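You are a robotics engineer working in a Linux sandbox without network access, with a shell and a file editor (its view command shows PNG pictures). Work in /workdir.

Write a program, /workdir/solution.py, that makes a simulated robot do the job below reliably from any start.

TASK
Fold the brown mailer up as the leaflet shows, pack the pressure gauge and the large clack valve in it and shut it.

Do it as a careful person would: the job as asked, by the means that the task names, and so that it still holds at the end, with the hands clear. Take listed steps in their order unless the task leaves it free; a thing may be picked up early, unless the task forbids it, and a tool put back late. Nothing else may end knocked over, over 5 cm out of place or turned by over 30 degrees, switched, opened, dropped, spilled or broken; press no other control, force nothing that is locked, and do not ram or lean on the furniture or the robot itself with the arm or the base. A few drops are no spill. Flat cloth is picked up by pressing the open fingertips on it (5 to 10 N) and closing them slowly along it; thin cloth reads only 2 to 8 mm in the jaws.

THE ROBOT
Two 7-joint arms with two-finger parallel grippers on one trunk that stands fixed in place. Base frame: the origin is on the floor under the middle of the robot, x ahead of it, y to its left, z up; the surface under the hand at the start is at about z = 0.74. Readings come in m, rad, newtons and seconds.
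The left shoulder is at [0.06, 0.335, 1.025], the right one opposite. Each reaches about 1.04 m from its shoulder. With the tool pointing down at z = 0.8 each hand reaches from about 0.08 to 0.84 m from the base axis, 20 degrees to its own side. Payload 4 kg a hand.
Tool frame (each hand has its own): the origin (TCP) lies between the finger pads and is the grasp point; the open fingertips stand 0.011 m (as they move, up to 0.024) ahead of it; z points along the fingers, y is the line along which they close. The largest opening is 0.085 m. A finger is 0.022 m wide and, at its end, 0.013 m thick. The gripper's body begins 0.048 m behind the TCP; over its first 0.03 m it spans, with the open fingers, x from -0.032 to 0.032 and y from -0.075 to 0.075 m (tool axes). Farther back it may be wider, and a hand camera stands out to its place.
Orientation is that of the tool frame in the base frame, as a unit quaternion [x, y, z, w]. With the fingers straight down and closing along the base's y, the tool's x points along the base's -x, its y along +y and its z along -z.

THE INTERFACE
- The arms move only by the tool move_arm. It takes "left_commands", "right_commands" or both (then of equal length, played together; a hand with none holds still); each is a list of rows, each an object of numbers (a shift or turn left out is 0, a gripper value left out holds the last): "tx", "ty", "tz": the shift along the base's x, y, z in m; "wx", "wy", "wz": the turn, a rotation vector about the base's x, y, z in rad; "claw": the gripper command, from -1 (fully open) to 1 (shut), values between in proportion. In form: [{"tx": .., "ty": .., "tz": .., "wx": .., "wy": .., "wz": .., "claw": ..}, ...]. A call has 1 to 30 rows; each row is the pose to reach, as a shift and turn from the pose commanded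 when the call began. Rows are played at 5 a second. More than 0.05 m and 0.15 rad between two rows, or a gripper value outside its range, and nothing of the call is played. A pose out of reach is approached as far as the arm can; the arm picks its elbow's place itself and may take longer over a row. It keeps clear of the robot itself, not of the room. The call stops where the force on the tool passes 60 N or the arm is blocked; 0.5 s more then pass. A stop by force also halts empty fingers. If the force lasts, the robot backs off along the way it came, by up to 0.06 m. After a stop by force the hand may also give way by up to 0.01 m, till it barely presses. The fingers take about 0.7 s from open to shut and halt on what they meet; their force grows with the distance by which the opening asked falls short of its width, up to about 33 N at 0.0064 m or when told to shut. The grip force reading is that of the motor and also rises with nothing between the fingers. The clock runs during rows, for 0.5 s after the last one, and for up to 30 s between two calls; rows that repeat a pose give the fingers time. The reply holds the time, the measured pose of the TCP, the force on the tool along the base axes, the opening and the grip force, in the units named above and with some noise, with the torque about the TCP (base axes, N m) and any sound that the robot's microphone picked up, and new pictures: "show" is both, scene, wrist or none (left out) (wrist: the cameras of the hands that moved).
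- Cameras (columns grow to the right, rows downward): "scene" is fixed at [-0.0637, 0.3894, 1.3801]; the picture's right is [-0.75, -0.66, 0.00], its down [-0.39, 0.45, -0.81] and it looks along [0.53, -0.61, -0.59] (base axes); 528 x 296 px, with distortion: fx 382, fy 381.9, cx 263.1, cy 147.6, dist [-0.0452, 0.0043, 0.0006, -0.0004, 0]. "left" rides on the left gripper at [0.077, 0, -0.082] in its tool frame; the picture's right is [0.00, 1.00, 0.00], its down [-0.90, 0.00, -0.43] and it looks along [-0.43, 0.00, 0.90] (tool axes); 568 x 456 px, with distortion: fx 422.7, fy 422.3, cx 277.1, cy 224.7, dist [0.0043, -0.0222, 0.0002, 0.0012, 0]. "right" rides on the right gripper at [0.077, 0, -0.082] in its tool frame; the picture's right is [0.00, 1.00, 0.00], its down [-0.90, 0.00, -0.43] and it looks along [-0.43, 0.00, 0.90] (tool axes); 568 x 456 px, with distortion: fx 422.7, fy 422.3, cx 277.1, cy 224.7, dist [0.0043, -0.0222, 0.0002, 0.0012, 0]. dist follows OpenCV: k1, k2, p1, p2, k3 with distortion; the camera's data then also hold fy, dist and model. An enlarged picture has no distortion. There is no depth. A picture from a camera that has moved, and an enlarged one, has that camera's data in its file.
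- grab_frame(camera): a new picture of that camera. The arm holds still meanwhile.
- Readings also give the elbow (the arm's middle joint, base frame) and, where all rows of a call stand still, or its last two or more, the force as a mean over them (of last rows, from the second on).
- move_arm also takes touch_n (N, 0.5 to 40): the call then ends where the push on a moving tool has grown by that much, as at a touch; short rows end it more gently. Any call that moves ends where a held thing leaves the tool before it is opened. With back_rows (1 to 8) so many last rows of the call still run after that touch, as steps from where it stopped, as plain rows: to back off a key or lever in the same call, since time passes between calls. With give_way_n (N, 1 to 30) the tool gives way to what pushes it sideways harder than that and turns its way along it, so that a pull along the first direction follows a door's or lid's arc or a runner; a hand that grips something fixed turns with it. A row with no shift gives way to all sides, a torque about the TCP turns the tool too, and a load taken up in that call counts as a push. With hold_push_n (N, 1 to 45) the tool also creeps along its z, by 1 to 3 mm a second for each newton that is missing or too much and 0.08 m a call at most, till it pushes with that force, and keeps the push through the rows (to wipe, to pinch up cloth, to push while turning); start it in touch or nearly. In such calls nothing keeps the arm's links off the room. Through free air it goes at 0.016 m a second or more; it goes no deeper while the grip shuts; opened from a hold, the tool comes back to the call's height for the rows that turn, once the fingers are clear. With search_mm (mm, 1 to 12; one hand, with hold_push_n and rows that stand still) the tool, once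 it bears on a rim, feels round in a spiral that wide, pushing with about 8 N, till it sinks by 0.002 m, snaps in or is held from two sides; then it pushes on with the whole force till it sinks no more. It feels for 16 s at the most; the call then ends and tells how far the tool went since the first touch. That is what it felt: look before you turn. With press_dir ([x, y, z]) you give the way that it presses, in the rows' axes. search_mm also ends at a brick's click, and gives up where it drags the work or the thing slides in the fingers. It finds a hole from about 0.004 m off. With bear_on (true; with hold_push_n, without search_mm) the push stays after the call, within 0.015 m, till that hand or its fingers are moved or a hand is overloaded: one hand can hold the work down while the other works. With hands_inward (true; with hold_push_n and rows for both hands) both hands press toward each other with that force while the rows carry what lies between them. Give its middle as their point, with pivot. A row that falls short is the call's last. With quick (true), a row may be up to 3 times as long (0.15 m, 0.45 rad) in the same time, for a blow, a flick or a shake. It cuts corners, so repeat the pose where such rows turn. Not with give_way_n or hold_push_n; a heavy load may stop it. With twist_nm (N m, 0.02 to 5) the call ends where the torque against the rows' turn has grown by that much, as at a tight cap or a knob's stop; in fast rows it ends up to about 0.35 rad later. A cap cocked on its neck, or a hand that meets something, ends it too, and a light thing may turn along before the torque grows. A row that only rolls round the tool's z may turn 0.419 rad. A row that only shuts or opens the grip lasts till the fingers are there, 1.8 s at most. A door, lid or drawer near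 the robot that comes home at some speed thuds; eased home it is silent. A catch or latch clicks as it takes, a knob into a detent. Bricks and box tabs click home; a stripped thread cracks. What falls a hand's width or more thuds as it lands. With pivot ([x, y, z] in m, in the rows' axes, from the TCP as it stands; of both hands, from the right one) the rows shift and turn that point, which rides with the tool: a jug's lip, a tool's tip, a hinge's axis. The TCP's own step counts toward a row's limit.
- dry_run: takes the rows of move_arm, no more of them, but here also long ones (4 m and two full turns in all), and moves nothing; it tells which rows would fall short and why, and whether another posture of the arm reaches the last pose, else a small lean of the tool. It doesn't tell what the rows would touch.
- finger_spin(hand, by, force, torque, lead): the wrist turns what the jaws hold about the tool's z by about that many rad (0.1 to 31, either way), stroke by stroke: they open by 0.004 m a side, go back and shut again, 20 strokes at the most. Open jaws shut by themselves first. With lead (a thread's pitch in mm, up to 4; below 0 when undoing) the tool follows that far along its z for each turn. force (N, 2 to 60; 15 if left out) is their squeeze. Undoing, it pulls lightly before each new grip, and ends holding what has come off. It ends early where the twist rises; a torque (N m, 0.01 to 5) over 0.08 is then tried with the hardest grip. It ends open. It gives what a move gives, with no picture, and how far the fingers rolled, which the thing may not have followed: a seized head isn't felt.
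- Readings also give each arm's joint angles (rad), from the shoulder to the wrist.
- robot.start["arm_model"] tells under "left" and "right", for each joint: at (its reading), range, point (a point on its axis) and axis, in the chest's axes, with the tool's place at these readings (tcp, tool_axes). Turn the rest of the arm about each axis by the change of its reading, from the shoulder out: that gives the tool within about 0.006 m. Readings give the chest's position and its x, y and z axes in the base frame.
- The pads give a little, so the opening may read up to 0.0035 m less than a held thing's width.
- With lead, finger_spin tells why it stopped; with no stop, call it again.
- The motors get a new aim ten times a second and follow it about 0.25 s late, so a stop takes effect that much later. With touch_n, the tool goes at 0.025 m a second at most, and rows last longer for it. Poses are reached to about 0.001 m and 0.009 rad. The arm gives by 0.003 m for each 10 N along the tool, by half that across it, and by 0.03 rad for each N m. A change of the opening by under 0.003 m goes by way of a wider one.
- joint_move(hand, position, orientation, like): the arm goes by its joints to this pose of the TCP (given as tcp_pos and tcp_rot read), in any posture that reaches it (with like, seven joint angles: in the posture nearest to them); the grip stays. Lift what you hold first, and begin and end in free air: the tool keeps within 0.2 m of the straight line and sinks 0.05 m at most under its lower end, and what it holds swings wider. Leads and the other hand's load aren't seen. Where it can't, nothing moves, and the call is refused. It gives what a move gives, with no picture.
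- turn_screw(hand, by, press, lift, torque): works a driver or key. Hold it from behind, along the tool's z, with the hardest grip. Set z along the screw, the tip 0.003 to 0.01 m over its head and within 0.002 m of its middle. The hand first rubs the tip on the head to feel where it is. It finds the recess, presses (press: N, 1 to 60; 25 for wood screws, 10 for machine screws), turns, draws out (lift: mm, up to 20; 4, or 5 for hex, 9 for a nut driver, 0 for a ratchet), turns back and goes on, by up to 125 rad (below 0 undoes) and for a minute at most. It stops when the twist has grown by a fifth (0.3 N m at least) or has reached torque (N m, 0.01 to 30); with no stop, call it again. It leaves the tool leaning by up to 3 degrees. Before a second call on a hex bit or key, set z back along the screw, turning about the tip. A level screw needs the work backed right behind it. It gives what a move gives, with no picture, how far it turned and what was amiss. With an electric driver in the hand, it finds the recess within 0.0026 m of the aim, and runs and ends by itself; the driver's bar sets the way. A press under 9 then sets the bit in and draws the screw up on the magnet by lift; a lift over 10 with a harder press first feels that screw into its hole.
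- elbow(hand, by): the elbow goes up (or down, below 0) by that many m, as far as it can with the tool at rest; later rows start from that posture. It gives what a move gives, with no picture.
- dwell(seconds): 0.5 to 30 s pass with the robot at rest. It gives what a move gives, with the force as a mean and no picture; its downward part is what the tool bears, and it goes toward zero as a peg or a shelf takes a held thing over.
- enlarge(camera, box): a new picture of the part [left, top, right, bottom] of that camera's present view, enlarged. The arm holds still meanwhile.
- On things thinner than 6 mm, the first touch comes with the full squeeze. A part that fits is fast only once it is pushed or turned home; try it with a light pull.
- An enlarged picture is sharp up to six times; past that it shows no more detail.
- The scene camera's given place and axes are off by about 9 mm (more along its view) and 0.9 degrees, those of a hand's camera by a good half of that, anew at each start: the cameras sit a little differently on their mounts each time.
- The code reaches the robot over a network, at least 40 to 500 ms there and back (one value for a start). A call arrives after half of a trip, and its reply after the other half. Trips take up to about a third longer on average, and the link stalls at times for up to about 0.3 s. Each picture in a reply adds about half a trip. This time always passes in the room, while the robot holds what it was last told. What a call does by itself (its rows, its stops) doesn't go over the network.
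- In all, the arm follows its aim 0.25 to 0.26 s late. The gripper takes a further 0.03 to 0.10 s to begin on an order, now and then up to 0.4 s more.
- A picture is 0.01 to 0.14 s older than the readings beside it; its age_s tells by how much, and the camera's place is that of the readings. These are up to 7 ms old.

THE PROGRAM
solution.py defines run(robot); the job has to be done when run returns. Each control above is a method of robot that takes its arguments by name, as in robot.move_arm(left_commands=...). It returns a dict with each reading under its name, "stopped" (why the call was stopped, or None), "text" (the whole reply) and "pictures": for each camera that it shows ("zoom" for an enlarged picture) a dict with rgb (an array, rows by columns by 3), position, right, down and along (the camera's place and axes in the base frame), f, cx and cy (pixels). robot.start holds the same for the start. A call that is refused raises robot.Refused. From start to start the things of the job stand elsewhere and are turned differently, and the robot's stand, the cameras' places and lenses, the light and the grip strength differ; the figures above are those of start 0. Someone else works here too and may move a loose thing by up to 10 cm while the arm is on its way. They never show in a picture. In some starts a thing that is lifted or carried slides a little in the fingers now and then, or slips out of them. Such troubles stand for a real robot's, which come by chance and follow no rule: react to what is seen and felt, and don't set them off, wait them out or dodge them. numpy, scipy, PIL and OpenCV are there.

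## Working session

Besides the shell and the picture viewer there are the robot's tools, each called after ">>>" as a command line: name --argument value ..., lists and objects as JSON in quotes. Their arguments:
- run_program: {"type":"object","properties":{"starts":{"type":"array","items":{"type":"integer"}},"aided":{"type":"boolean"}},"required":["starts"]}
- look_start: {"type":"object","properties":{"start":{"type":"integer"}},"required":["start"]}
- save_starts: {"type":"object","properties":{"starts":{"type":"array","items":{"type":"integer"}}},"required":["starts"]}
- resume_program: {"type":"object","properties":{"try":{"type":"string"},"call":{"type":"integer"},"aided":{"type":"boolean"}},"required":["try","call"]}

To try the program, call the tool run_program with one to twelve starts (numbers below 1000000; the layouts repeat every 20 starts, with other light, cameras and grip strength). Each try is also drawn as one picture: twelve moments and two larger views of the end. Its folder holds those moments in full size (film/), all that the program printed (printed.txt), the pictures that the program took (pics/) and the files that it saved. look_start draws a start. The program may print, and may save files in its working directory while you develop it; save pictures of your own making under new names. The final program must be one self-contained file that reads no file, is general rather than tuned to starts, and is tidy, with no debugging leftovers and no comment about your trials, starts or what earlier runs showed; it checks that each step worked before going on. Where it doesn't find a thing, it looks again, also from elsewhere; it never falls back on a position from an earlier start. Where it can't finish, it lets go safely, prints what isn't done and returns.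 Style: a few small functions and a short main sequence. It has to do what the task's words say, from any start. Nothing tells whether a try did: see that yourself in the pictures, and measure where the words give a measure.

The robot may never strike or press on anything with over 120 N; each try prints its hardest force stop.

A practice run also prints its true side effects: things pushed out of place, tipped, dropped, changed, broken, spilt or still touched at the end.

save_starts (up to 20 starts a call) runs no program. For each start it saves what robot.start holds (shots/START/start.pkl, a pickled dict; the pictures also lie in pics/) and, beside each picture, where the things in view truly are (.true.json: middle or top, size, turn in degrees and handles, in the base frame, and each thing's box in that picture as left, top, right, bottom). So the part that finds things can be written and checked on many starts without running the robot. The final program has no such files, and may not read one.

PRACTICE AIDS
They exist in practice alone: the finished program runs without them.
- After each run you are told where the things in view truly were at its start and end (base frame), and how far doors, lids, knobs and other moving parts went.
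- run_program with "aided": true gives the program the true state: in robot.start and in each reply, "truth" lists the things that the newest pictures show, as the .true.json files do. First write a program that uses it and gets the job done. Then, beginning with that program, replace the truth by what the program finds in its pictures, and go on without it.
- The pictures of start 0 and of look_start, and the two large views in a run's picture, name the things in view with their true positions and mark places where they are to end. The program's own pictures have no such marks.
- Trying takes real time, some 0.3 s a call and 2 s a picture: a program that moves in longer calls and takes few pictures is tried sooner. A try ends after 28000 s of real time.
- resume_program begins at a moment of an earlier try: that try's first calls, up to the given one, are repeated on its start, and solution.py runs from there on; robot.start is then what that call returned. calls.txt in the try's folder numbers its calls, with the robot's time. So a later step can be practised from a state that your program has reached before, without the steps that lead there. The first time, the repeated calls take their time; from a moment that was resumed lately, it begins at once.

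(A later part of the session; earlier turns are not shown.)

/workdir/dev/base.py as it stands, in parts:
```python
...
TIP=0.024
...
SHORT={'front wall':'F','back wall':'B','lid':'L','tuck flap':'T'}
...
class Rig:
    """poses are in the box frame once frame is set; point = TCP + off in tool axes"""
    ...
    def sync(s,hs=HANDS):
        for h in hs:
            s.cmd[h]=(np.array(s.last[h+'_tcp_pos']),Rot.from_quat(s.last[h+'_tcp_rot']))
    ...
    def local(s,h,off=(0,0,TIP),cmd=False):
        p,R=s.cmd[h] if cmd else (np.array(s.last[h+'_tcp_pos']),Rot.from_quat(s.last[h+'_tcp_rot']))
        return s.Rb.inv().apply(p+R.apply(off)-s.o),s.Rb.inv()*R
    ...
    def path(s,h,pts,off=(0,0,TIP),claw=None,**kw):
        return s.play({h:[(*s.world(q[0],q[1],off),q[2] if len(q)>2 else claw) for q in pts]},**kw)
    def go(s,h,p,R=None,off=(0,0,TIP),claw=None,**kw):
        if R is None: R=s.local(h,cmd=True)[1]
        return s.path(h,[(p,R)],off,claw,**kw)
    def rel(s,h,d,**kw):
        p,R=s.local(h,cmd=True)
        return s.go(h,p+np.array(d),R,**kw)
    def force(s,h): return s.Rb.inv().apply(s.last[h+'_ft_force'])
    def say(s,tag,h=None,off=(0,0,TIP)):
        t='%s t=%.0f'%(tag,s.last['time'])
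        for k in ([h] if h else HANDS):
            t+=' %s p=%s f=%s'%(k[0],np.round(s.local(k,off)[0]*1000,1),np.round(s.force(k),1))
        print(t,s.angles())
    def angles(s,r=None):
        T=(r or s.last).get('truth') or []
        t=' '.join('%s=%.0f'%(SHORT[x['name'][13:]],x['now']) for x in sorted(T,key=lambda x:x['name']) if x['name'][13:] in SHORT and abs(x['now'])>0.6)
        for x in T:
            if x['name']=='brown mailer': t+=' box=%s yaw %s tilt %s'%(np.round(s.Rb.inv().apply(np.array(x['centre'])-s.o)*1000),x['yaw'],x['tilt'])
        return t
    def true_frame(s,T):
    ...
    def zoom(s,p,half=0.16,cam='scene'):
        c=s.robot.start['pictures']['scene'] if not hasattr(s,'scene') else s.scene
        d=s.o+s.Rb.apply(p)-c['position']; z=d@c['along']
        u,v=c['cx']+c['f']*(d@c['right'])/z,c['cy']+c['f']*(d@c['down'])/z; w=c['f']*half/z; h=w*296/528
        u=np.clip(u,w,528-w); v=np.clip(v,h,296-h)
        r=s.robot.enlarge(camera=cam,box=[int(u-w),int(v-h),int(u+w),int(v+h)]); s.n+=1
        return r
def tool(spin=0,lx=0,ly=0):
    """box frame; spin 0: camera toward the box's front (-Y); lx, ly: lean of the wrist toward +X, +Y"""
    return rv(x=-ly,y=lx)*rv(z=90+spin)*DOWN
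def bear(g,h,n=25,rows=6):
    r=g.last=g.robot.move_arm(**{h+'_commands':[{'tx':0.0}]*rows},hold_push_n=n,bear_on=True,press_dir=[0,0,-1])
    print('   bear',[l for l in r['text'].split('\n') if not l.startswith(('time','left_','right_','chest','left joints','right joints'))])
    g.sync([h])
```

```bash
cd /workdir; cat > dev/e2.py <<'EOF'
def run(robot):
    g=Rig(robot); g.true_frame(robot.start['truth'])
    RL=tool(0,0,20); RR=tool(0,8,0)
    g.go('left',[0,0.04,0.2],RL,claw=-1,off=(0,0,0.011)); g.go('left',[0,0.04,0.025],off=(0,0,0.011));g.go('left',[0,0.04,0.007],off=(0,0,0.011))
    bear(g,'left'); g.say('press','left')
    X=0.03
    g.go('right',[X,-0.128,0.1],RR,claw=1); g.go('right',[X,-0.128,0.015])
    g.go('right',[X,-0.126,0.001]); 
    L=0.060
    p0=g.local('right',cmd=True)[0]
    Y=list(g.Rb.apply([0,1,0]))
    g.path('right',[(p0,RR)]*4,hold_push_n=8,press_dir=Y); g.say('edge'); g.sync(['right'])
    for a0,a1 in ((0,5),(5,15),(15,30),(30,45)):
        p0=g.local('right',cmd=True)[0]
        A=np.radians(np.linspace(a0,a1,7))
        g.path('right',[(p0+[0,L*(np.cos(A[0])-np.cos(a)),L*(np.sin(a)-np.sin(A[0]))],RR) for a in A[1:]],hold_push_n=8 if a1<20 else 4,press_dir=Y)
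        g.sync(['right']); g.say('lift %.0f'%a1,'right')
    g.zoom([0,-0.08,0.02],0.16)
    g.rel('right',[0,-0.04,0]); g.say('released','right')
    g.last=robot.dwell(seconds=5); g.say('5s','right')
EOF
cat dev/base.py dev/e2.py > solution.py
```

```text
(no output)
```

>>> run_program --starts '[1]' --aided true

```text
start 1: the program ran to its end; ended at 29 s after 15 calls; force stops 0; side effects: none; picture: runs/010_start1/film.png
truly, at the start (base frame, m): brown mailer middle [0.433, -0.122, 0.741], turned -120.0 degrees; pressure gauge middle [0.436, 0.228, 0.748], turned -113.0 degrees; brown mailer inside top [0.436, -0.124, 0.743], turned -120.0 degrees; large clack valve middle [0.585, 0.238, 0.749], turned -48.0 degrees; whistle bowl middle [0.527, 0.395, 0.799], turned -90.0 degrees; whistle disc middle [0.459, 0.393, 0.758], turned -90.0 degrees; whistle bell middle [0.533, 0.465, 0.773], turned -90.0 degrees; brown mailer back wall middle [0.503, -0.163, 0.741], turned to -0.0 degrees (shut 90.0, open 0.0); brown mailer lid middle [0.573, -0.204, 0.741], turned to -0.0 degrees (shut 90.0, open 0.0); copper washer middle [0.463, 0.45, 0.759], turned -90.0 degrees; brown mailer left back ear middle [0.554, -0.074, 0.741], turned to 0.0 degrees (shut 90.0, open 0.0); brown mailer right back ear middle [0.45, -0.251, 0.741], turned to 0.0 degrees (shut 90.0, open 0.0); brown mailer left lid wing middle [0.62, -0.123, 0.741], turned to 0.0 degrees (shut 90.0, open 0.0); brown mailer right lid wing middle [0.525, -0.285, 0.741], turned to 0.0 degrees (shut 90.0, open 0.0); brown mailer tuck flap middle [0.639, -0.243, 0.741], turned to -0.0 degrees (shut 90.0, open 0.0); brown mailer left outer wall middle [0.49, -0.023, 0.741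], turned to -0.0 degrees (shut 90.0, open 0.0)
truly, at the end (base frame, m): brown mailer middle [0.45, -0.131, 0.742], turned -119.0 degrees; pressure gauge middle [0.436, 0.228, 0.748], turned -113.0 degrees; brown mailer inside top [0.453, -0.133, 0.743], turned -119.0 degrees; large clack valve middle [0.585, 0.238, 0.749], turned -48.0 degrees; brown mailer front wall middle [0.379, -0.091, 0.742], turned to -0.0 degrees (shut 90.0, open 0.0); brown mailer right front ear middle [0.329, -0.181, 0.742], turned to 0.0 degrees (shut 90.0, open 0.0); brown mailer right outer wall middle [0.394, -0.23, 0.742], turned to 0.0 degrees (shut 90.0, open 0.0); brown mailer left front ear middle [0.43, -0.002, 0.742], turned to 0.0 degrees (shut 90.0, open 0.0); brown mailer right wall top middle [0.377, -0.26, 0.742], turned to 0.0 degrees (shut 90.0, open 0.0); brown mailer left outer wall middle [0.506, -0.032, 0.742], turned to -0.0 degrees (shut 90.0, open 0.0); brown mailer left wall top middle [0.522, -0.002, 0.742], turned to -0.0 degrees (shut 90.0, open 0.0); brown mailer right inner wall middle [0.361, -0.289, 0.742], turned to -0.0 degrees (shut 90.0, open 0.0); brown mailer back wall middle [0.521, -0.171, 0.742], turned to -0.0 degrees (shut 90.0, open 0.0); brown mailer left inner wall middle [0.538, 0.027, 0.742], turned to -0.0 degrees (shut 90.0, open 0.0); brown mailer right back ear middle [0.47, -0.26, 0.742], turned to 0.0 degrees (shut 90.0, open 0.0); brown mailer left back ear middle [0.57, -0.081, 0.742], turned to 0.0 degrees (shut 90.0, open 0.0)
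truly, parts that move: brown mailer back wall turns from 90 (shut) to 0 (open) degrees: -0 at the start, -0 to -0 on the way, -0 at the end; brown mailer lid turns from 90 (shut) to 0 (open) degrees: -0 at the start, -0 to -0 on the way, -0 at the end; brown mailer left back ear turns from 90 (shut) to 0 (open) degrees: 0 at the start, 0 to 0 on the way, 0 at the end; brown mailer right back ear turns from 90 (shut) to 0 (open) degrees: 0 at the start, 0 to 0 on the way, 0 at the end; brown mailer left lid wing turns from 90 (shut) to 0 (open) degrees: 0 at the start, 0 to 0 on the way, 0 at the end; brown mailer right lid wing turns from 90 (shut) to 0 (open) degrees: 0 at the start, 0 to 0 on the way, 0 at the end; brown mailer tuck flap turns from 90 (shut) to 0 (open) degrees: -0 at the start, -0 to -0 on the way, -0 at the end; brown mailer left outer wall turns from 90 (shut) to 0 (open) degrees: -0 at the start, -0 to -0 on the way, -0 at the end
true frame (0.43285311567148976-0.12217672806171538j) -120.31596338418642 9 0.0009762754299559123
   TEXT ['left hand out of reach, approached as far as the arm can: row 9 (row 9: the arm would meet the other arm; short by 0.036 m and 0.052 rad)']
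   SHORT left 0.1184
   TEXT ['left hand out of reach, approached as far as the arm can: row 1 (row 1: the arm would meet the other arm; short by 0.036 m and 0.0 rad)']
   SHORT left 0.2204
   TEXT ['left hand out of reach, approached as far as the arm can: row 1 (row 1: the arm would meet the other arm; short by 0.041 m and 0.0 rad)']
   SHORT left 0.2359
   bear []
press t=7 l p=[-104.8   -7.2  174. ] f=[-7.2 -6.1  4.3]  box=[-0.  0.  1.] yaw -120.0 tilt 0
   SHORT right 0.014
edge t=13 l p=[-103.7   -8.7  156. ] f=[ 1.2  0.2 -0.1] r p=[  30.4 -112.2    1.6] f=[0.2 0.2 0.6]  box=[-1. 11.  2.] yaw -120.0 tilt 0
   SHORT right 0.0197
lift 5 t=15 r p=[ 30.6 -92.1   6.9] f=[-0.3  0.3  0.1]  box=[-1. 19.  2.] yaw -119.0 tilt 0
   SHORT right 0.0204
lift 15 t=18 r p=[ 30.3 -69.9  16.7] f=[-0.2 -0.1 -0.6]  box=[-1. 19.  2.] yaw -119.0 tilt 0
   SHORT right 0.0108
lift 30 t=20 r p=[ 30.5 -53.2  31.8] f=[ 0.4  0.  -0.4]  box=[-1. 19.  2.] yaw -119.0 tilt 0
   SHORT right 0.0099
lift 45 t=22 r p=[ 30.4 -33.8  44.5] f=[-0.2 -0.1  0.8]  box=[-1. 19.  2.] yaw -119.0 tilt 0
released t=23 r p=[ 31.5 -75.1  44.1] f=[ 0.  -0.8 -0.2]  box=[-1. 19.  2.] yaw -119.0 tilt 0
5s t=29 r p=[ 31.3 -74.6  44. ] f=[ 0.5 -0.4  0.5]  box=[-1. 19.  2.] yaw -119.0 tilt 0
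```

```bash
cd /workdir; python3 - <<'EOF'
s=open('dev/e2.py').read()
s=s.replace("    RL=tool(0,0,20); RR=tool(0,8,0)\n","    RL=tool(90,-20,0); RR=tool(0,0,0)\n    g.go('right',[0.12,-0.14,0.15],RR,claw=1)\n")
s=s.replace("[0,0.04,","[-0.06,0.04,").replace("X=0.03","X=0.045").replace("[-0.06,0.04,0.007]","[-0.06,0.04,0.009]").replace("[-0.06,0.04,","[-0.04,0.04,")
open('dev/e2.py','w').write(s)
EOF
cat dev/base.py dev/e2.py > solution.py
```

```text
(no output)
```

>>> run_program --starts '[10]' --aided true

```text
start 10: the program ran to its end; ended at 30 s after 16 calls; force stops 0; side effects: mailer is still touched; mailer back is still touched; picture: runs/011_start10/film.png
truly, at the start (base frame, m): brown mailer middle [0.492, -0.15, 0.741], turned -96.0 degrees; pressure gauge middle [0.338, 0.173, 0.748], turned 37.0 degrees; brown mailer inside top [0.496, -0.151, 0.743], turned -96.0 degrees; large clack valve middle [0.559, 0.204, 0.749], turned -147.0 degrees; brown mailer back wall middle [0.574, -0.158, 0.741], turned to -0.0 degrees (shut 90.0, open 0.0); whistle bowl middle [0.577, 0.395, 0.799], turned -90.0 degrees; brown mailer right outer wall middle [0.481, -0.264, 0.741], turned to -0.0 degrees (shut 90.0, open 0.0); brown mailer right back ear middle [0.562, -0.26, 0.741], turned to 0.0 degrees (shut 90.0, open 0.0); whistle disc middle [0.509, 0.393, 0.758], turned -90.0 degrees; brown mailer front wall middle [0.411, -0.142, 0.741], turned to 0.0 degrees (shut 90.0, open 0.0); brown mailer right wall top middle [0.478, -0.298, 0.741], turned to -0.0 degrees (shut 90.0, open 0.0); brown mailer right front ear middle [0.402, -0.244, 0.741], turned to -0.0 degrees (shut 90.0, open 0.0); brown mailer right inner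 wall middle [0.474, -0.33, 0.741], turned to -0.0 degrees (shut 90.0, open 0.0); brown mailer left inner wall middle [0.51, 0.03, 0.741], turned to -0.0 degrees (shut 90.0, open 0.0); brown mailer lid middle [0.654, -0.166, 0.741], turned to -0.0 degrees (shut 90.0, open 0.0); brown mailer right lid wing middle [0.645, -0.26, 0.741], turned to 0.0 degrees (shut 90.0, open 0.0)
truly, at the end (base frame, m): brown mailer middle [0.497, -0.153, 0.741], turned -94.0 degrees; brown mailer inside top [0.501, -0.153, 0.743], turned -94.0 degrees; large clack valve middle [0.559, 0.204, 0.749], turned -147.0 degrees; brown mailer back wall middle [0.579, -0.159, 0.741], turned to -0.0 degrees (shut 90.0, open 0.0); brown mailer left back ear middle [0.585, -0.057, 0.742], turned to 0.1 degrees (shut 90.0, open 0.0); brown mailer left outer wall middle [0.506, -0.039, 0.741], turned to 0.0 degrees (shut 90.0, open 0.0); brown mailer front wall middle [0.416, -0.146, 0.742], turned to 0.0 degrees (shut 90.0, open 0.0); brown mailer right front ear middle [0.409, -0.249, 0.742], turned to 0.0 degrees (shut 90.0, open 0.0); brown mailer left wall top middle [0.509, -0.005, 0.742], turned to -0.0 degrees (shut 90.0, open 0.0); brown mailer lid middle [0.659, -0.165, 0.742], turned to 0.0 degrees (shut 90.0, open 0.0); brown mailer left lid wing middle [0.666, -0.071, 0.742], turned to 0.1 degrees (shut 90.0, open 0.0); brown mailer left front ear middle [0.425, -0.044, 0.742], turned to 0.0 degrees (shut 90.0, open 0.0); brown mailer left inner wall middle [0.511, 0.028, 0.742], turned to -0.0 degrees (shut 90.0, open 0.0); brown mailer right back ear middle [0.569, -0.261, 0.742], turned to 0.0 degrees (shut 90.0, open 0.0); brown mailer right outer wall middle [0.488, -0.266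, 0.742], turned to 0.2 degrees (shut 90.0, open 0.0); brown mailer right wall top middle [0.485, -0.3, 0.742], turned to -0.0 degrees (shut 90.0, open 0.0)
truly, parts that move: brown mailer back wall turns from 90 (shut) to 0 (open) degrees: -0 at the start, -0 to -0 on the way, -0 at the end; brown mailer right outer wall turns from 90 (shut) to 0 (open) degrees: -0 at the start, -0 to 0.2 on the way, 0.2 at the end; brown mailer right back ear turns from 90 (shut) to 0 (open) degrees: 0 at the start, 0 to 0 on the way, 0 at the end; brown mailer front wall turns from 90 (shut) to 0 (open) degrees: 0 at the start, 0 to 3.3 on the way, 0 at the end; brown mailer right wall top turns from 90 (shut) to 0 (open) degrees: -0 at the start, -0 to -0 on the way, -0 at the end; brown mailer right front ear turns from 90 (shut) to 0 (open) degrees: -0 at the start, -0 to -0 on the way, 0 at the end; brown mailer right inner wall turns from 90 (shut) to 0 (open) degrees: -0 at the start, -0 to -0 on the way, -0 at the end; brown mailer left inner wall turns from 90 (shut) to 0 (open) degrees: -0 at the start, -0 to -0 on the way, -0 at the end
true frame (0.4921993396746248-0.15015950559330143j) -95.64057765259457 15 0.0010960014050211701
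   bear []
press t=9 l p=[-35.7  40.5  -6.5] f=[-6.4 -7.3 25.5]  box=[ 1. -0.  1.] yaw -96.0 tilt 0
edge t=15 l p=[-35.1  42.   -6.7] f=[-4.6 -4.4 24.3] r p=[  47.7 -121.4    0.9] f=[ 0.9 -5.6  2.2]  box=[1. 2. 1.] yaw -95.0 tilt 0
lift 5 t=17 r p=[  48.7 -119.     4.8] f=[ 2.1 -7.6  0.1] F=3 box=[1. 4. 1.] yaw -95.0 tilt 0
lift 15 t=19 r p=[  45.7 -111.1   16.2] f=[-0.7 -0.4  0.9]  box=[2. 5. 1.] yaw -94.0 tilt 0
   SHORT right 0.0105
lift 30 t=21 r p=[ 46.6 -94.7  31.3] f=[-0.1  0.1  1. ]  box=[2. 5. 1.] yaw -94.0 tilt 0
   SHORT right 0.0099
lift 45 t=23 r p=[ 46.7 -75.3  43.9] f=[1.6 0.6 0.1]  box=[2. 5. 1.] yaw -94.0 tilt 0
released t=24 r p=[  44.6 -115.4   42. ] f=[-0.8  0.1 -0.1]  box=[2. 5. 1.] yaw -94.0 tilt 0
5s t=30 r p=[  44.6 -115.3   42.1] f=[ 0.3 -0.3 -0.5]  box=[2. 5. 1.] yaw -94.0 tilt 0
```

```bash
cd /workdir; sed -i "s/'%s=%.0f'%(SHORT/'%s=%.1f'%(SHORT/" dev/base.py; cat > dev/e2.py <<'EOF'
def run(robot):
    g=Rig(robot); g.true_frame(robot.start['truth'])
    RL=tool(90,-20,0); RR=tool(0,0,0)
    g.go('right',[0.12,-0.14,0.15],RR,claw=1)
    o=(0,0,0.011)
    g.go('left',[-0.04,0.0,0.2],RL,claw=-1,off=o); g.go('left',[-0.04,0.0,0.025],off=o);g.go('left',[-0.04,0.0,0.008],off=o)
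    bear(g,'left',30); g.say('press','left')
    X=0.045
    Y=list(g.Rb.apply([0,1,0]))
    for N in (4,8):
        g.go('right',[X,-0.128,0.05],RR,claw=1); g.go('right',[X,-0.128,0.008])
        g.go('right',[X,-0.125,-0.0005]); 
        p0=g.local('right',cmd=True)[0]
        g.path('right',[(p0,RR)]*4,hold_push_n=N,press_dir=Y); g.say('edge','right')
        for i in range(10):
            r=g.last=robot.move_arm(right_commands=[{'tz':0.001},{'tz':0.002}],hold_push_n=N,press_dir=Y)
            g.say('lift','right')
            if i>2 and abs(g.force('right')[1])<1: break
        g.sync(['right'])
        g.rel('right',[0,-0.03,0]); g.say('released','right')
EOF
cat dev/base.py dev/e2.py > solution.py
```

```text
(no output)
```

>>> run_program --starts '[10]' --aided true

```text
start 10: the program ran to its end; ended at 38 s after 31 calls; force stops 0; side effects: mailer is still touched; picture: runs/012_start10/film.png
truly, at the start (base frame, m): brown mailer middle [0.492, -0.15, 0.741], turned -96.0 degrees; pressure gauge middle [0.338, 0.173, 0.748], turned 37.0 degrees; brown mailer inside top [0.496, -0.151, 0.743], turned -96.0 degrees; large clack valve middle [0.559, 0.204, 0.749], turned -147.0 degrees; brown mailer back wall middle [0.574, -0.158, 0.741], turned to -0.0 degrees (shut 90.0, open 0.0); whistle bowl middle [0.577, 0.395, 0.799], turned -90.0 degrees; brown mailer right outer wall middle [0.481, -0.264, 0.741], turned to -0.0 degrees (shut 90.0, open 0.0); brown mailer right back ear middle [0.562, -0.26, 0.741], turned to 0.0 degrees (shut 90.0, open 0.0); whistle disc middle [0.509, 0.393, 0.758], turned -90.0 degrees; brown mailer front wall middle [0.411, -0.142, 0.741], turned to 0.0 degrees (shut 90.0, open 0.0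); brown mailer right wall top middle [0.478, -0.298, 0.741], turned to -0.0 degrees (shut 90.0, open 0.0); brown mailer right front ear middle [0.402, -0.244, 0.741], turned to -0.0 degrees (shut 90.0, open 0.0); brown mailer right inner wall middle [0.474, -0.33, 0.741], turned to -0.0 degrees (shut 90.0, open 0.0); brown mailer left inner wall middle [0.51, 0.03, 0.741], turned to -0.0 degrees (shut 90.0, open 0.0); brown mailer lid middle [0.654, -0.166, 0.741], turned to -0.0 degrees (shut 90.0, open 0.0); brown mailer right lid wing middle [0.645, -0.26, 0.741], turned to 0.0 degrees (shut 90.0, open 0.0)
truly, at the end (base frame, m): brown mailer middle [0.497, -0.152, 0.741], turned -94.0 degrees; brown mailer inside top [0.501, -0.153, 0.743], turned -94.0 degrees; large clack valve middle [0.559, 0.204, 0.749], turned -147.0 degrees; brown mailer left outer wall middle [0.505, -0.039, 0.741], turned to 0.0 degrees (shut 90.0, open 0.0); brown mailer front wall middle [0.416, -0.147, 0.741], turned to 0.0 degrees (shut 90.0, open 0.0); brown mailer back wall middle [0.579, -0.158, 0.742], turned to 0.0 degrees (shut 90.0, open 0.0); brown mailer right front ear middle [0.41, -0.249, 0.742], turned to 0.0 degrees (shut 90.0, open 0.0); brown mailer left front ear middle [0.424, -0.045, 0.742], turned to 0.0 degrees (shut 90.0, open 0.0); brown mailer left back ear middle [0.585, -0.056, 0.742], turned to 0.0 degrees (shut 90.0, open 0.0); brown mailer left wall top middle [0.507, -0.005, 0.742], turned to -0.0 degrees (shut 90.0, open 0.0); brown mailer left inner wall middle [0.51, 0.028, 0.742], turned to -0.0 degrees (shut 90.0, open 0.0); brown mailer right outer wall middle [0.489, -0.266, 0.742], turned to 0.3 degrees (shut 90.0, open 0.0); brown mailer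 right back ear middle [0.57, -0.26, 0.742], turned to -0.0 degrees (shut 90.0, open 0.0); brown mailer lid middle [0.659, -0.164, 0.742], turned to -0.0 degrees (shut 90.0, open 0.0); brown mailer left lid wing middle [0.666, -0.07, 0.742], turned to 0.0 degrees (shut 90.0, open 0.0); brown mailer right wall top middle [0.487, -0.3, 0.742], turned to -0.0 degrees (shut 90.0, open 0.0)
truly, parts that move: brown mailer back wall turns from 90 (shut) to 0 (open) degrees: -0 at the start, -0 to -0 on the way, 0 at the end; brown mailer right outer wall turns from 90 (shut) to 0 (open) degrees: -0 at the start, -0 to 0.3 on the way, 0.3 at the end; brown mailer right back ear turns from 90 (shut) to 0 (open) degrees: 0 at the start, 0 to 0 on the way, -0 at the end; brown mailer front wall turns from 90 (shut) to 0 (open) degrees: 0 at the start, 0 to 12.2 on the way, 0 at the end; brown mailer right wall top turns from 90 (shut) to 0 (open) degrees: -0 at the start, -0 to -0 on the way, -0 at the end; brown mailer right front ear turns from 90 (shut) to 0 (open) degrees: -0 at the start, -0 to -0 on the way, 0 at the end; brown mailer right inner wall turns from 90 (shut) to 0 (open) degrees: -0 at the start, -0 to -0 on the way, -0 at the end; brown mailer left inner wall turns from 90 (shut) to 0 (open) degrees: -0 at the start, -0 to -0 on the way, -0 at the end
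true frame (0.4921993396746248-0.15015950559330143j) -95.64057765259457 15 0.0010960014050211701
   bear []
press t=9 l p=[-35.    0.5  -6.5] f=[-6.6 -7.3 31.1]  box=[-0. -0.  1.] yaw -96.0 tilt 0
edge t=14 r p=[  45.1 -123.    -0.1] f=[ 0.  -2.4  3.3]  box=[ 1. -0.  1.] yaw -96.0 tilt 0
lift t=15 r p=[  45.9 -122.3    0.9] f=[ 0.4 -3.4 -0.7] F=0.8 box=[1. 1. 1.] yaw -95.0 tilt 0
lift t=16 r p=[  46.  -122.2    2.4] f=[-0.3 -2.8 -0.4] F=2.3 box=[1. 1. 1.] yaw -95.0 tilt 0
lift t=18 r p=[  46.2 -121.9    4.6] f=[ 0.5 -3.  -0.3] F=4.3 box=[1. 1. 1.] yaw -95.0 tilt 0
lift t=19 r p=[  46.1 -121.8    6.8] f=[-0.7 -2.3 -1.4] F=5.5 box=[1. 1. 1.] yaw -95.0 tilt 0
lift t=20 r p=[  46.2 -121.4    8. ] f=[ 0.1 -3.3 -2.6] F=6.3 box=[1. 1. 1.] yaw -95.0 tilt 0
lift t=21 r p=[  45.3 -118.5   11. ] f=[-0.2 -0.1  0.6]  box=[1. 1. 1.] yaw -95.0 tilt 0
released t=22 r p=[  45.1 -149.2   10.9] f=[ 0.5 -0.9  0.3]  box=[1. 1. 1.] yaw -95.0 tilt 0
edge t=26 r p=[  45.6 -121.7   -0.1] f=[-0.2 -8.5  6. ]  box=[1. 2. 1.] yaw -95.0 tilt 0
lift t=27 r p=[  46.  -120.9    0.1] f=[ 0.6 -5.3 -0.7]  box=[2. 2. 1.] yaw -95.0 tilt 0
lift t=28 r p=[  46.4 -120.4    1.4] f=[-0.3 -6.3  0. ] F=1.6 box=[2. 2. 1.] yaw -95.0 tilt 0
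lift t=30 r p=[  46.8 -119.3    3.3] f=[ 0.7 -7.4 -1.3] F=3.2 box=[2. 3. 1.] yaw -95.0 tilt 0
lift t=30 r p=[  47.  -118.7    5.1] f=[ 0.8 -7.2 -0.6] F=4.8 box=[1. 4. 1.] yaw -95.0 tilt 0
lift t=32 r p=[  47.5 -118.2    7.3] f=[ 0.4 -7.1 -1.4] F=7.0 box=[1. 4. 1.] yaw -94.0 tilt 0
lift t=33 r p=[  47.2 -117.9    8.9] f=[ 2.4 -7.5 -0.7] F=8.3 box=[1. 4. 1.] yaw -94.0 tilt 0
lift t=34 r p=[  47.1 -117.    10.8] f=[ 0.9 -6.9 -1. ] F=9.7 box=[1. 4. 1.] yaw -94.0 tilt 0
lift t=35 r p=[  47.1 -115.7   13.5] f=[-0.  -6.8 -1.5] F=10.9 box=[1. 5. 1.] yaw -94.0 tilt 0
lift t=36 r p=[  47.2 -115.2   15.1] f=[ 1.1 -6.5 -0.4] F=12.2 box=[1. 5. 1.] yaw -94.0 tilt 0
lift t=37 r p=[  45.9 -109.7   19.2] f=[ 0.5 -0.1  0.4]  box=[1. 5. 1.] yaw -94.0 tilt 0
released t=38 r p=[  45.4 -139.4   19.5] f=[-0.5  0.3  1.2]  box=[1. 5. 1.] yaw -94.0 tilt 0
```

```bash
cd /workdir; cat > dev/e2.py <<'EOF'
def run(robot):
    g=Rig(robot); g.true_frame(robot.start['truth'])
    RL=tool(0,-35,0); RR=tool(-90,0,-3)
    o=(0,-0.0425,0.011)
    g.go('right',[0.12,-0.14,0.15],RR,claw=-1,off=o)
    g.go('left',[-0.05,0.0,0.2],RL,claw=1); g.go('left',[-0.05,0.0,0.025]);g.go('left',[-0.05,0.0,0.009])
    bear(g,'left',35); g.say('press','left')
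    X=0.04
    Y=list(g.Rb.apply([0,1,0]))
    N=7
    g.go('right',[X,-0.117,0.05],RR,off=o); g.go('right',[X,-0.117,0.008],off=o)
    g.go('right',[X,-0.114,0.0],off=o); g.say('down','right',o)
    p0=g.local('right',off=o,cmd=True)[0]
    g.path('right',[(p0,RR)]*4,off=o,hold_push_n=N,press_dir=Y); g.say('edge','right',o)
    for i in range(14):
        dy=0.003*np.tan(np.arcsin(min(0.8,i*0.003/0.06)))
        r=g.last=robot.move_arm(right_commands=[dict(tz=0.003*k,tx=Y[0]*dy*k,ty=Y[1]*dy*k) for k in (0.5,1)],hold_push_n=N,press_dir=Y)
        g.say('lift','right',o)
        if i>2 and abs(g.force('right')[1])<1: break
    g.sync(['right'])
    g.zoom([0,-0.08,0.02],0.16)
    g.rel('right',[0,-0.025,0]); g.say('released','right',o)
EOF
cat dev/base.py dev/e2.py > solution.py
```

```text
(no output)
```

>>> run_program --starts '[10]' --aided true

```text
start 10: the program ran to its end; ended at 23 s after 16 calls; force stops 0; side effects: mailer is still touched; picture: runs/013_start10/film.png
truly, at the start (base frame, m): brown mailer middle [0.492, -0.15, 0.741], turned -96.0 degrees; pressure gauge middle [0.338, 0.173, 0.748], turned 37.0 degrees; brown mailer inside top [0.496, -0.151, 0.743], turned -96.0 degrees; large clack valve middle [0.559, 0.204, 0.749], turned -147.0 degrees; brown mailer back wall middle [0.574, -0.158, 0.741], turned to -0.0 degrees (shut 90.0, open 0.0); whistle bowl middle [0.577, 0.395, 0.799], turned -90.0 degrees; brown mailer right outer wall middle [0.481, -0.264, 0.741], turned to -0.0 degrees (shut 90.0, open 0.0); brown mailer right back ear middle [0.562, -0.26, 0.741], turned to 0.0 degrees (shut 90.0, open 0.0); whistle disc middle [0.509, 0.393, 0.758], turned -90.0 degrees; brown mailer front wall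 middle [0.411, -0.142, 0.741], turned to 0.0 degrees (shut 90.0, open 0.0); brown mailer right wall top middle [0.478, -0.298, 0.741], turned to -0.0 degrees (shut 90.0, open 0.0); brown mailer right front ear middle [0.402, -0.244, 0.741], turned to -0.0 degrees (shut 90.0, open 0.0); brown mailer right inner wall middle [0.474, -0.33, 0.741], turned to -0.0 degrees (shut 90.0, open 0.0); brown mailer left inner wall middle [0.51, 0.03, 0.741], turned to -0.0 degrees (shut 90.0, open 0.0); brown mailer lid middle [0.654, -0.166, 0.741], turned to -0.0 degrees (shut 90.0, open 0.0); brown mailer right lid wing middle [0.645, -0.26, 0.741], turned to 0.0 degrees (shut 90.0, open 0.0)
truly, at the end (base frame, m): brown mailer middle [0.495, -0.152, 0.741], turned -95.0 degrees; pressure gauge middle [0.338, 0.173, 0.748], turned 37.0 degrees; brown mailer inside top [0.499, -0.153, 0.743], turned -95.0 degrees; large clack valve middle [0.559, 0.204, 0.749], turned -147.0 degrees; brown mailer front wall middle [0.414, -0.146, 0.741], turned to 0.0 degrees (shut 90.0, open 0.0); brown mailer left outer wall middle [0.504, -0.039, 0.742], turned to 0.1 degrees (shut 90.0, open 0.0); brown mailer right front ear middle [0.407, -0.248, 0.742], turned to -0.0 degrees (shut 90.0, open 0.0); brown mailer left wall top middle [0.507, -0.005, 0.742], turned to -0.0 degrees (shut 90.0, open 0.0); brown mailer left back ear middle [0.584, -0.057, 0.741], turned to 0.1 degrees (shut 90.0, open 0.0); brown mailer back wall middle [0.577, -0.159, 0.741], turned to 0.0 degrees (shut 90.0, open 0.0); brown mailer left inner wall middle [0.51, 0.028, 0.742], turned to -0.0 degrees (shut 90.0, open 0.0); brown mailer right outer wall middle [0.486, -0.266, 0.742], turned to 0.3 degrees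 (shut 90.0, open 0.0); brown mailer right wall top middle [0.483, -0.3, 0.742], turned to -0.0 degrees (shut 90.0, open 0.0); brown mailer left lid wing middle [0.665, -0.072, 0.742], turned to 0.0 degrees (shut 90.0, open 0.0); brown mailer right inner wall middle [0.481, -0.333, 0.742], turned to -0.0 degrees (shut 90.0, open 0.0); brown mailer lid middle [0.657, -0.165, 0.742], turned to -0.0 degrees (shut 90.0, open 0.0)
truly, parts that move: brown mailer back wall turns from 90 (shut) to 0 (open) degrees: -0 at the start, -0 to -0 on the way, 0 at the end; brown mailer right outer wall turns from 90 (shut) to 0 (open) degrees: -0 at the start, -0 to 0.3 on the way, 0.3 at the end; brown mailer right back ear turns from 90 (shut) to 0 (open) degrees: 0 at the start, 0 to 0 on the way, 0 at the end; brown mailer front wall turns from 90 (shut) to 0 (open) degrees: 0 at the start, 0 to 9.3 on the way, 0 at the end; brown mailer right wall top turns from 90 (shut) to 0 (open) degrees: -0 at the start, -0 to -0 on the way, -0 at the end; brown mailer right front ear turns from 90 (shut) to 0 (open) degrees: -0 at the start, -0 to -0 on the way, -0 at the end; brown mailer right inner wall turns from 90 (shut) to 0 (open) degrees: -0 at the start, -0 to -0 on the way, -0 at the end; brown mailer left inner wall turns from 90 (shut) to 0 (open) degrees: -0 at the start, -0 to -0 on the way, -0 at the end
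true frame (0.4921993396746248-0.15015950559330143j) -95.64057765259457 15 0.0010960014050211701
   bear []
press t=10 l p=[-49.7   0.4   5.2] f=[-9.  -8.3 34.1]  box=[ 1. -0.  1.] yaw -96.0 tilt 0
down t=14 r p=[  40.7 -113.9    0.2] f=[-0.6 -0.3  0.1]  box=[ 1. -0.  1.] yaw -96.0 tilt 0
edge t=16 r p=[  41.8 -110.1    0.1] f=[ 1.3 -6.   1.8]  box=[2. 2. 1.] yaw -95.0 tilt 0
lift t=17 r p=[  42.1 -109.4    2.1] f=[ 1.  -4.5 -0.7] F=1.8 box=[2. 2. 1.] yaw -95.0 tilt 0
lift t=18 r p=[  42.7 -108.3    4.9] f=[ 1.6 -5.6 -1.1] F=4.4 box=[2. 3. 1.] yaw -95.0 tilt 0
lift t=19 r p=[  43.1 -107.9    7.8] f=[ 3.2 -6.9 -1. ] F=7.0 box=[2. 3. 1.] yaw -95.0 tilt 0
lift t=20 r p=[  42.8 -107.3   10.6] f=[ 2.  -5.6 -1.6] F=9.3 box=[2. 3. 1.] yaw -95.0 tilt 0
lift t=21 r p=[  41.3 -101.5   15.2] f=[ 0.3 -0.1 -0.4]  box=[2. 3. 1.] yaw -95.0 tilt 0
released t=23 r p=[  39.9 -127.3   13.8] f=[ 0.3 -0.7  0. ]  box=[2. 3. 1.] yaw -95.0 tilt 0
```

```bash
cd /workdir; cat >> dev/base.py <<'EOF'
def ang(g,k):
    for x in g.last['truth']:
        if SHORT.get(x['name'][13:])==k: return x['now']
EOF
cat > dev/e4.py <<'EOF'
def run(robot):
    g=Rig(robot); g.true_frame(robot.start['truth'])
    RL=tool(0,-25,0); RR=tool(0,3,0)
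    o=(0,-0.0425,0.011)
    g.go('right',[0.215,-0.025,0.15],RR,claw=-1,off=o)
    g.go('left',[0.0,-0.02,0.2],RL,claw=1); g.go('left',[0.0,-0.02,0.025]);g.go('left',[0,-0.02,0.008])
    bear(g,'left',30); g.say('press','left')
    N=5
    g.go('right',[0.215,-0.025,0.008],off=o)
    g.go('right',[0.211,-0.025,0.0],off=o); g.say('down','right',o)
    p0=g.local('right',off=o,cmd=True)[0]
    g.path('right',[(p0,RR)]*4,off=o,hold_push_n=N,press_dir=list(g.Rb.apply([-1,0,0]))); g.say('edge','right',o)
    a=0
    for i in range(12):
        da=np.radians(3.3)
        d=g.Rb.apply([-np.sin(a+da/2),0,np.cos(a+da/2)])*0.122*da
        r=g.last=robot.move_arm(right_commands=[dict(tx=d[0]*k,ty=d[1]*k,tz=d[2]*k) for k in (0.33,0.67,1)],hold_push_n=N,press_dir=list(g.Rb.apply([-np.cos(a),0,-np.sin(a)])))
        a+=da
        g.say('lift','right',o)
        if i>2 and abs(g.force('right')[0])<1: break
    g.sync(['right'])
    g.zoom([0.12,0,0.02],0.2)
    g.rel('right',[0.04,0,0]); g.say('released','right',o)
    g.last=robot.dwell(seconds=10); g.say('10s','right')
EOF
cat dev/base.py dev/e4.py > solution.py
```

```text
(no output)
```

>>> run_program --starts '[10]' --aided true

```text
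start 10: the program ran to its end; ended at 37 s after 20 calls; force stops 0; side effects: mailer is still touched; picture: runs/014_start10/film.png
truly, at the start (base frame, m): brown mailer middle [0.492, -0.15, 0.741], turned -96.0 degrees; pressure gauge middle [0.338, 0.173, 0.748], turned 37.0 degrees; brown mailer inside top [0.496, -0.151, 0.743], turned -96.0 degrees; large clack valve middle [0.559, 0.204, 0.749], turned -147.0 degrees; brown mailer back wall middle [0.574, -0.158, 0.741], turned to -0.0 degrees (shut 90.0, open 0.0); whistle bowl middle [0.577, 0.395, 0.799], turned -90.0 degrees; brown mailer right outer wall middle [0.481, -0.264, 0.741], turned to -0.0 degrees (shut 90.0, open 0.0); brown mailer right back ear middle [0.562, -0.26, 0.741], turned to 0.0 degrees (shut 90.0, open 0.0); whistle disc middle [0.509, 0.393, 0.758], turned -90.0 degrees; brown mailer front wall middle [0.411, -0.142, 0.741], turned to 0.0 degrees (shut 90.0, open 0.0); brown mailer right wall top middle [0.478, -0.298, 0.741], turned to -0.0 degrees (shut 90.0, open 0.0); brown mailer right front ear middle [0.402, -0.244, 0.741], turned to -0.0 degrees (shut 90.0, open 0.0); brown mailer right inner wall middle [0.474, -0.33, 0.741], turned to -0.0 degrees (shut 90.0, open 0.0); brown mailer left inner wall middle [0.51, 0.03, 0.741], turned to -0.0 degrees (shut 90.0, open 0.0); brown mailer lid middle [0.654, -0.166, 0.741], turned to -0.0 degrees (shut 90.0, open 0.0); brown mailer right lid wing middle [0.645, -0.26, 0.741], turned to 0.0 degrees (shut 90.0, open 0.0)
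truly, at the end (base frame, m): brown mailer middle [0.493, -0.152, 0.741], turned -96.0 degrees; pressure gauge middle [0.338, 0.173, 0.748], turned 37.0 degrees; large clack valve middle [0.559, 0.204, 0.749], turned -147.0 degrees; brown mailer front wall middle [0.412, -0.144, 0.742], turned to 0.1 degrees (shut 90.0, open 0.0); brown mailer right inner wall middle [0.475, -0.332, 0.743], turned to -1.6 degrees (shut 90.0, open 0.0); brown mailer right wall top middle [0.479, -0.299, 0.742], turned to 2.8 degrees (shut 90.0, open 0.0); brown mailer right outer wall middle [0.482, -0.265, 0.742], turned to 0.2 degrees (shut 90.0, open 0.0); brown mailer back wall middle [0.575, -0.16, 0.741], turned to 0.0 degrees (shut 90.0, open 0.0); brown mailer left outer wall middle [0.504, -0.038, 0.742], turned to 0.0 degrees (shut 90.0, open 0.0); brown mailer left front ear middle [0.423, -0.042, 0.742], turned to 0.0 degrees (shut 90.0, open 0.0); brown mailer right front ear middle [0.403, -0.246, 0.742], turned to 0.0 degrees (shut 90.0, open 0.0); brown mailer left back ear middle [0.583, -0.058, 0.742], turned to 0.0 degrees (shut 90.0, open 0.0); brown mailer left wall top middle [0.508, -0.005, 0.742], turned to -0.0 degrees (shut 90.0, open 0.0); brown mailer right back ear middle [0.563, -0.262, 0.742], turned to 0.0 degrees (shut 90.0, open 0.0); brown mailer left inner wall middle [0.511, 0.028, 0.742], turned to -0.0 degrees (shut 90.0, open 0.0); brown mailer lid middle [0.655, -0.168, 0.742], turned to -0.0 degrees (shut 90.0, open 0.0)
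truly, parts that move: brown mailer back wall turns from 90 (shut) to 0 (open) degrees: -0 at the start, -0 to -0 on the way, 0 at the end; brown mailer right outer wall turns from 90 (shut) to 0 (open) degrees: -0 at the start, -0 to 10.1 on the way, 0.2 at the end; brown mailer right back ear turns from 90 (shut) to 0 (open) degrees: 0 at the start, 0 to 0 on the way, 0 at the end; brown mailer front wall turns from 90 (shut) to 0 (open) degrees: 0 at the start, 0 to 0.1 on the way, 0.1 at the end; brown mailer right wall top turns from 90 (shut) to 0 (open) degrees: -0 at the start, -0 to 17 on the way, 2.8 at the end; brown mailer right front ear turns from 90 (shut) to 0 (open) degrees: -0 at the start, -0 to -0 on the way, 0 at the end; brown mailer right inner wall turns from 90 (shut) to 0 (open) degrees: -0 at the start, -1.6 to 14.6 on the way, -1.6 at the end; brown mailer left inner wall turns from 90 (shut) to 0 (open) degrees: -0 at the start, -0 to -0 on the way, -0 at the end
true frame (0.4921993396746248-0.15015950559330143j) -95.64057765259457 15 0.0010960014050211701
   bear []
press t=9 l p=[  0.4 -19.1   3.8] f=[-10.4  -6.7  29.3]  box=[ 1. -0.  1.] yaw -96.0 tilt 0
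down t=12 r p=[211.2 -24.6   0.5] f=[0.4 0.1 0.6]  box=[1. 1. 1.] yaw -96.0 tilt 0
edge t=13 r p=[210.6 -23.8   1. ] f=[5.7 0.7 0. ]  box=[1. 1. 1.] yaw -96.0 tilt 0
lift t=15 r p=[210.1 -24.    7.3] f=[ 4.9 -0.   0.2] ri=2.0 ro=1.1 rt=2.1 box=[1. 1. 1.] yaw -96.0 tilt 0
lift t=16 r p=[208.9 -24.   15. ] f=[ 4.9 -0.8  0.9] ri=4.8 ro=1.8 rt=4.9 box=[1. 1. 1.] yaw -96.0 tilt 0
lift t=17 r p=[207.6 -23.9  21.9] f=[3.6 0.3 0.7] ri=6.1 ro=3.7 rt=6.3 box=[1. 1. 1.] yaw -96.0 tilt 0
lift t=18 r p=[205.6 -23.8  29. ] f=[3.4 0.1 1. ] ri=8.4 ro=4.7 rt=8.7 box=[1. 1. 1.] yaw -96.0 tilt 0
lift t=20 r p=[203.5 -23.8  35.2] f=[ 4.1 -1.   0.6] ri=9.6 ro=6.3 rt=10.0 box=[1. 1. 1.] yaw -96.0 tilt 0
lift t=21 r p=[200.2 -24.1  42.1] f=[4.  0.1 0.8] ri=11.7 ro=7.8 rt=12.2 box=[1. 1. 1.] yaw -96.0 tilt 0
lift t=22 r p=[197.3 -24.   47.8] f=[ 3.1 -0.7 -0.1] ri=13.2 ro=9.2 rt=13.8 box=[1. 1. 1.] yaw -96.0 tilt 0
lift t=24 r p=[193.1 -24.5  53.8] f=[4.3 0.8 1.2] ri=14.6 ro=10.1 rt=17.0 box=[1. 1. 1.] yaw -96.0 tilt 0
lift t=25 r p=[186.2 -23.7  59.1] f=[ 0.7 -0.4  0. ] ri=-1.6 rt=2.7 box=[1. 1. 1.] yaw -96.0 tilt 0
released t=26 r p=[226.4 -24.9  59.5] f=[ 0.3 -0.3 -0.1] ri=-1.6 rt=2.7 box=[1. 1. 1.] yaw -96.0 tilt 0
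10s t=37 r p=[183.6 -24.8  48.5] f=[ 0.5 -1.2  0.7] ri=-1.6 rt=2.8 box=[2. 1. 1.] yaw -96.0 tilt 0
```

```bash
cd /workdir
cat > dev/e2.py <<'EOF'
def run(robot):
    g=Rig(robot); g.true_frame(robot.start['truth'])
    RL=tool(0,-35,10); RR=tool(0,0,0)
    g.go('right',[0.12,-0.14,0.15],RR,claw=1)
    X=0.025
    g.go('left',[X,0.035,0.2],RL,claw=1); g.go('left',[X,0.035,0.025]);g.go('left',[X,0.035,0.010])
    bear(g,'left',40); g.say('press','left')
    N=13
    g.go('right',[X,-0.128,0.05],RR,claw=1); g.go('right',[X,-0.128,0.008])
    g.go('right',[X,-0.125,-0.0005]); 
    p0=g.local('right',cmd=True)[0]
    g.path('right',[(p0,RR)]*4,hold_push_n=N,press_dir=list(g.Rb.apply([0,1,0]))); g.say('edge','right')
    a=0
    for i in range(7):
        da=np.radians(5)
        d=g.Rb.apply([0,np.sin(a+da/2),np.cos(a+da/2)])*0.06*da
        r=g.last=robot.move_arm(right_commands=[dict(tx=d[0]*k,ty=d[1]*k,tz=d[2]*k) for k in (0.33,0.67,1)],hold_push_n=N,press_dir=list(g.Rb.apply([0,np.cos(a),-np.sin(a)])))
        a+=da
        g.say('lift','right')
        if i>2 and abs(g.force('right')[1])<1: break
    g.sync(['right'])
    g.rel('right',[0,-0.03,0]); g.say('released','right')
    if ang(g,'F')<8: return
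    R2=tool(0,0,-20)
    off=(-0.011,0,TIP-0.008)
    def at(a,r=0.06):
        a=np.radians(a); return [X,-0.0515-r*np.cos(a)-0.0015*np.sin(a),0.0015+r*np.sin(a)-0.0015*np.cos(a)]
    a=ang(g,'F')
    g.go('right',np.array(at(a))+[0,-0.01,0.002],R2,off=off); g.say('under','right',off)
    for a1 in (45,60):
        g.path('right',[(at(b),R2) for b in np.arange(a,a1+1,5)]+[(at(a1),R2)]*4,off=off); g.say('to %d'%a1,'right',off)
        a=a1-25
        g.path('right',[(at(b),R2) for b in np.arange(a1,a-1,-5)],off=off); g.say('  back','right',off)
    off=(-0.011,0,TIP)
    for a1 in (90,105,120,135):
        g.path('right',[(at(b,0.052),R2) for b in np.arange(a,a1+1,5)]+[(at(a1,0.052),R2)]*4,off=off); g.say('to %d'%a1,'right',off)
        if a1==120: g.last=robot.dwell(seconds=20); g.say('  held 20s','right',off)
        a=a1-45
        g.path('right',[(at(b,0.052),R2) for b in np.arange(a1,a-1,-5)],off=off); g.say('  back','right',off)
        g.last=robot.dwell(seconds=20); print('     20s',g.angles())
EOF
cat dev/base.py dev/e2.py > solution.py
```

```text
(no output)
```

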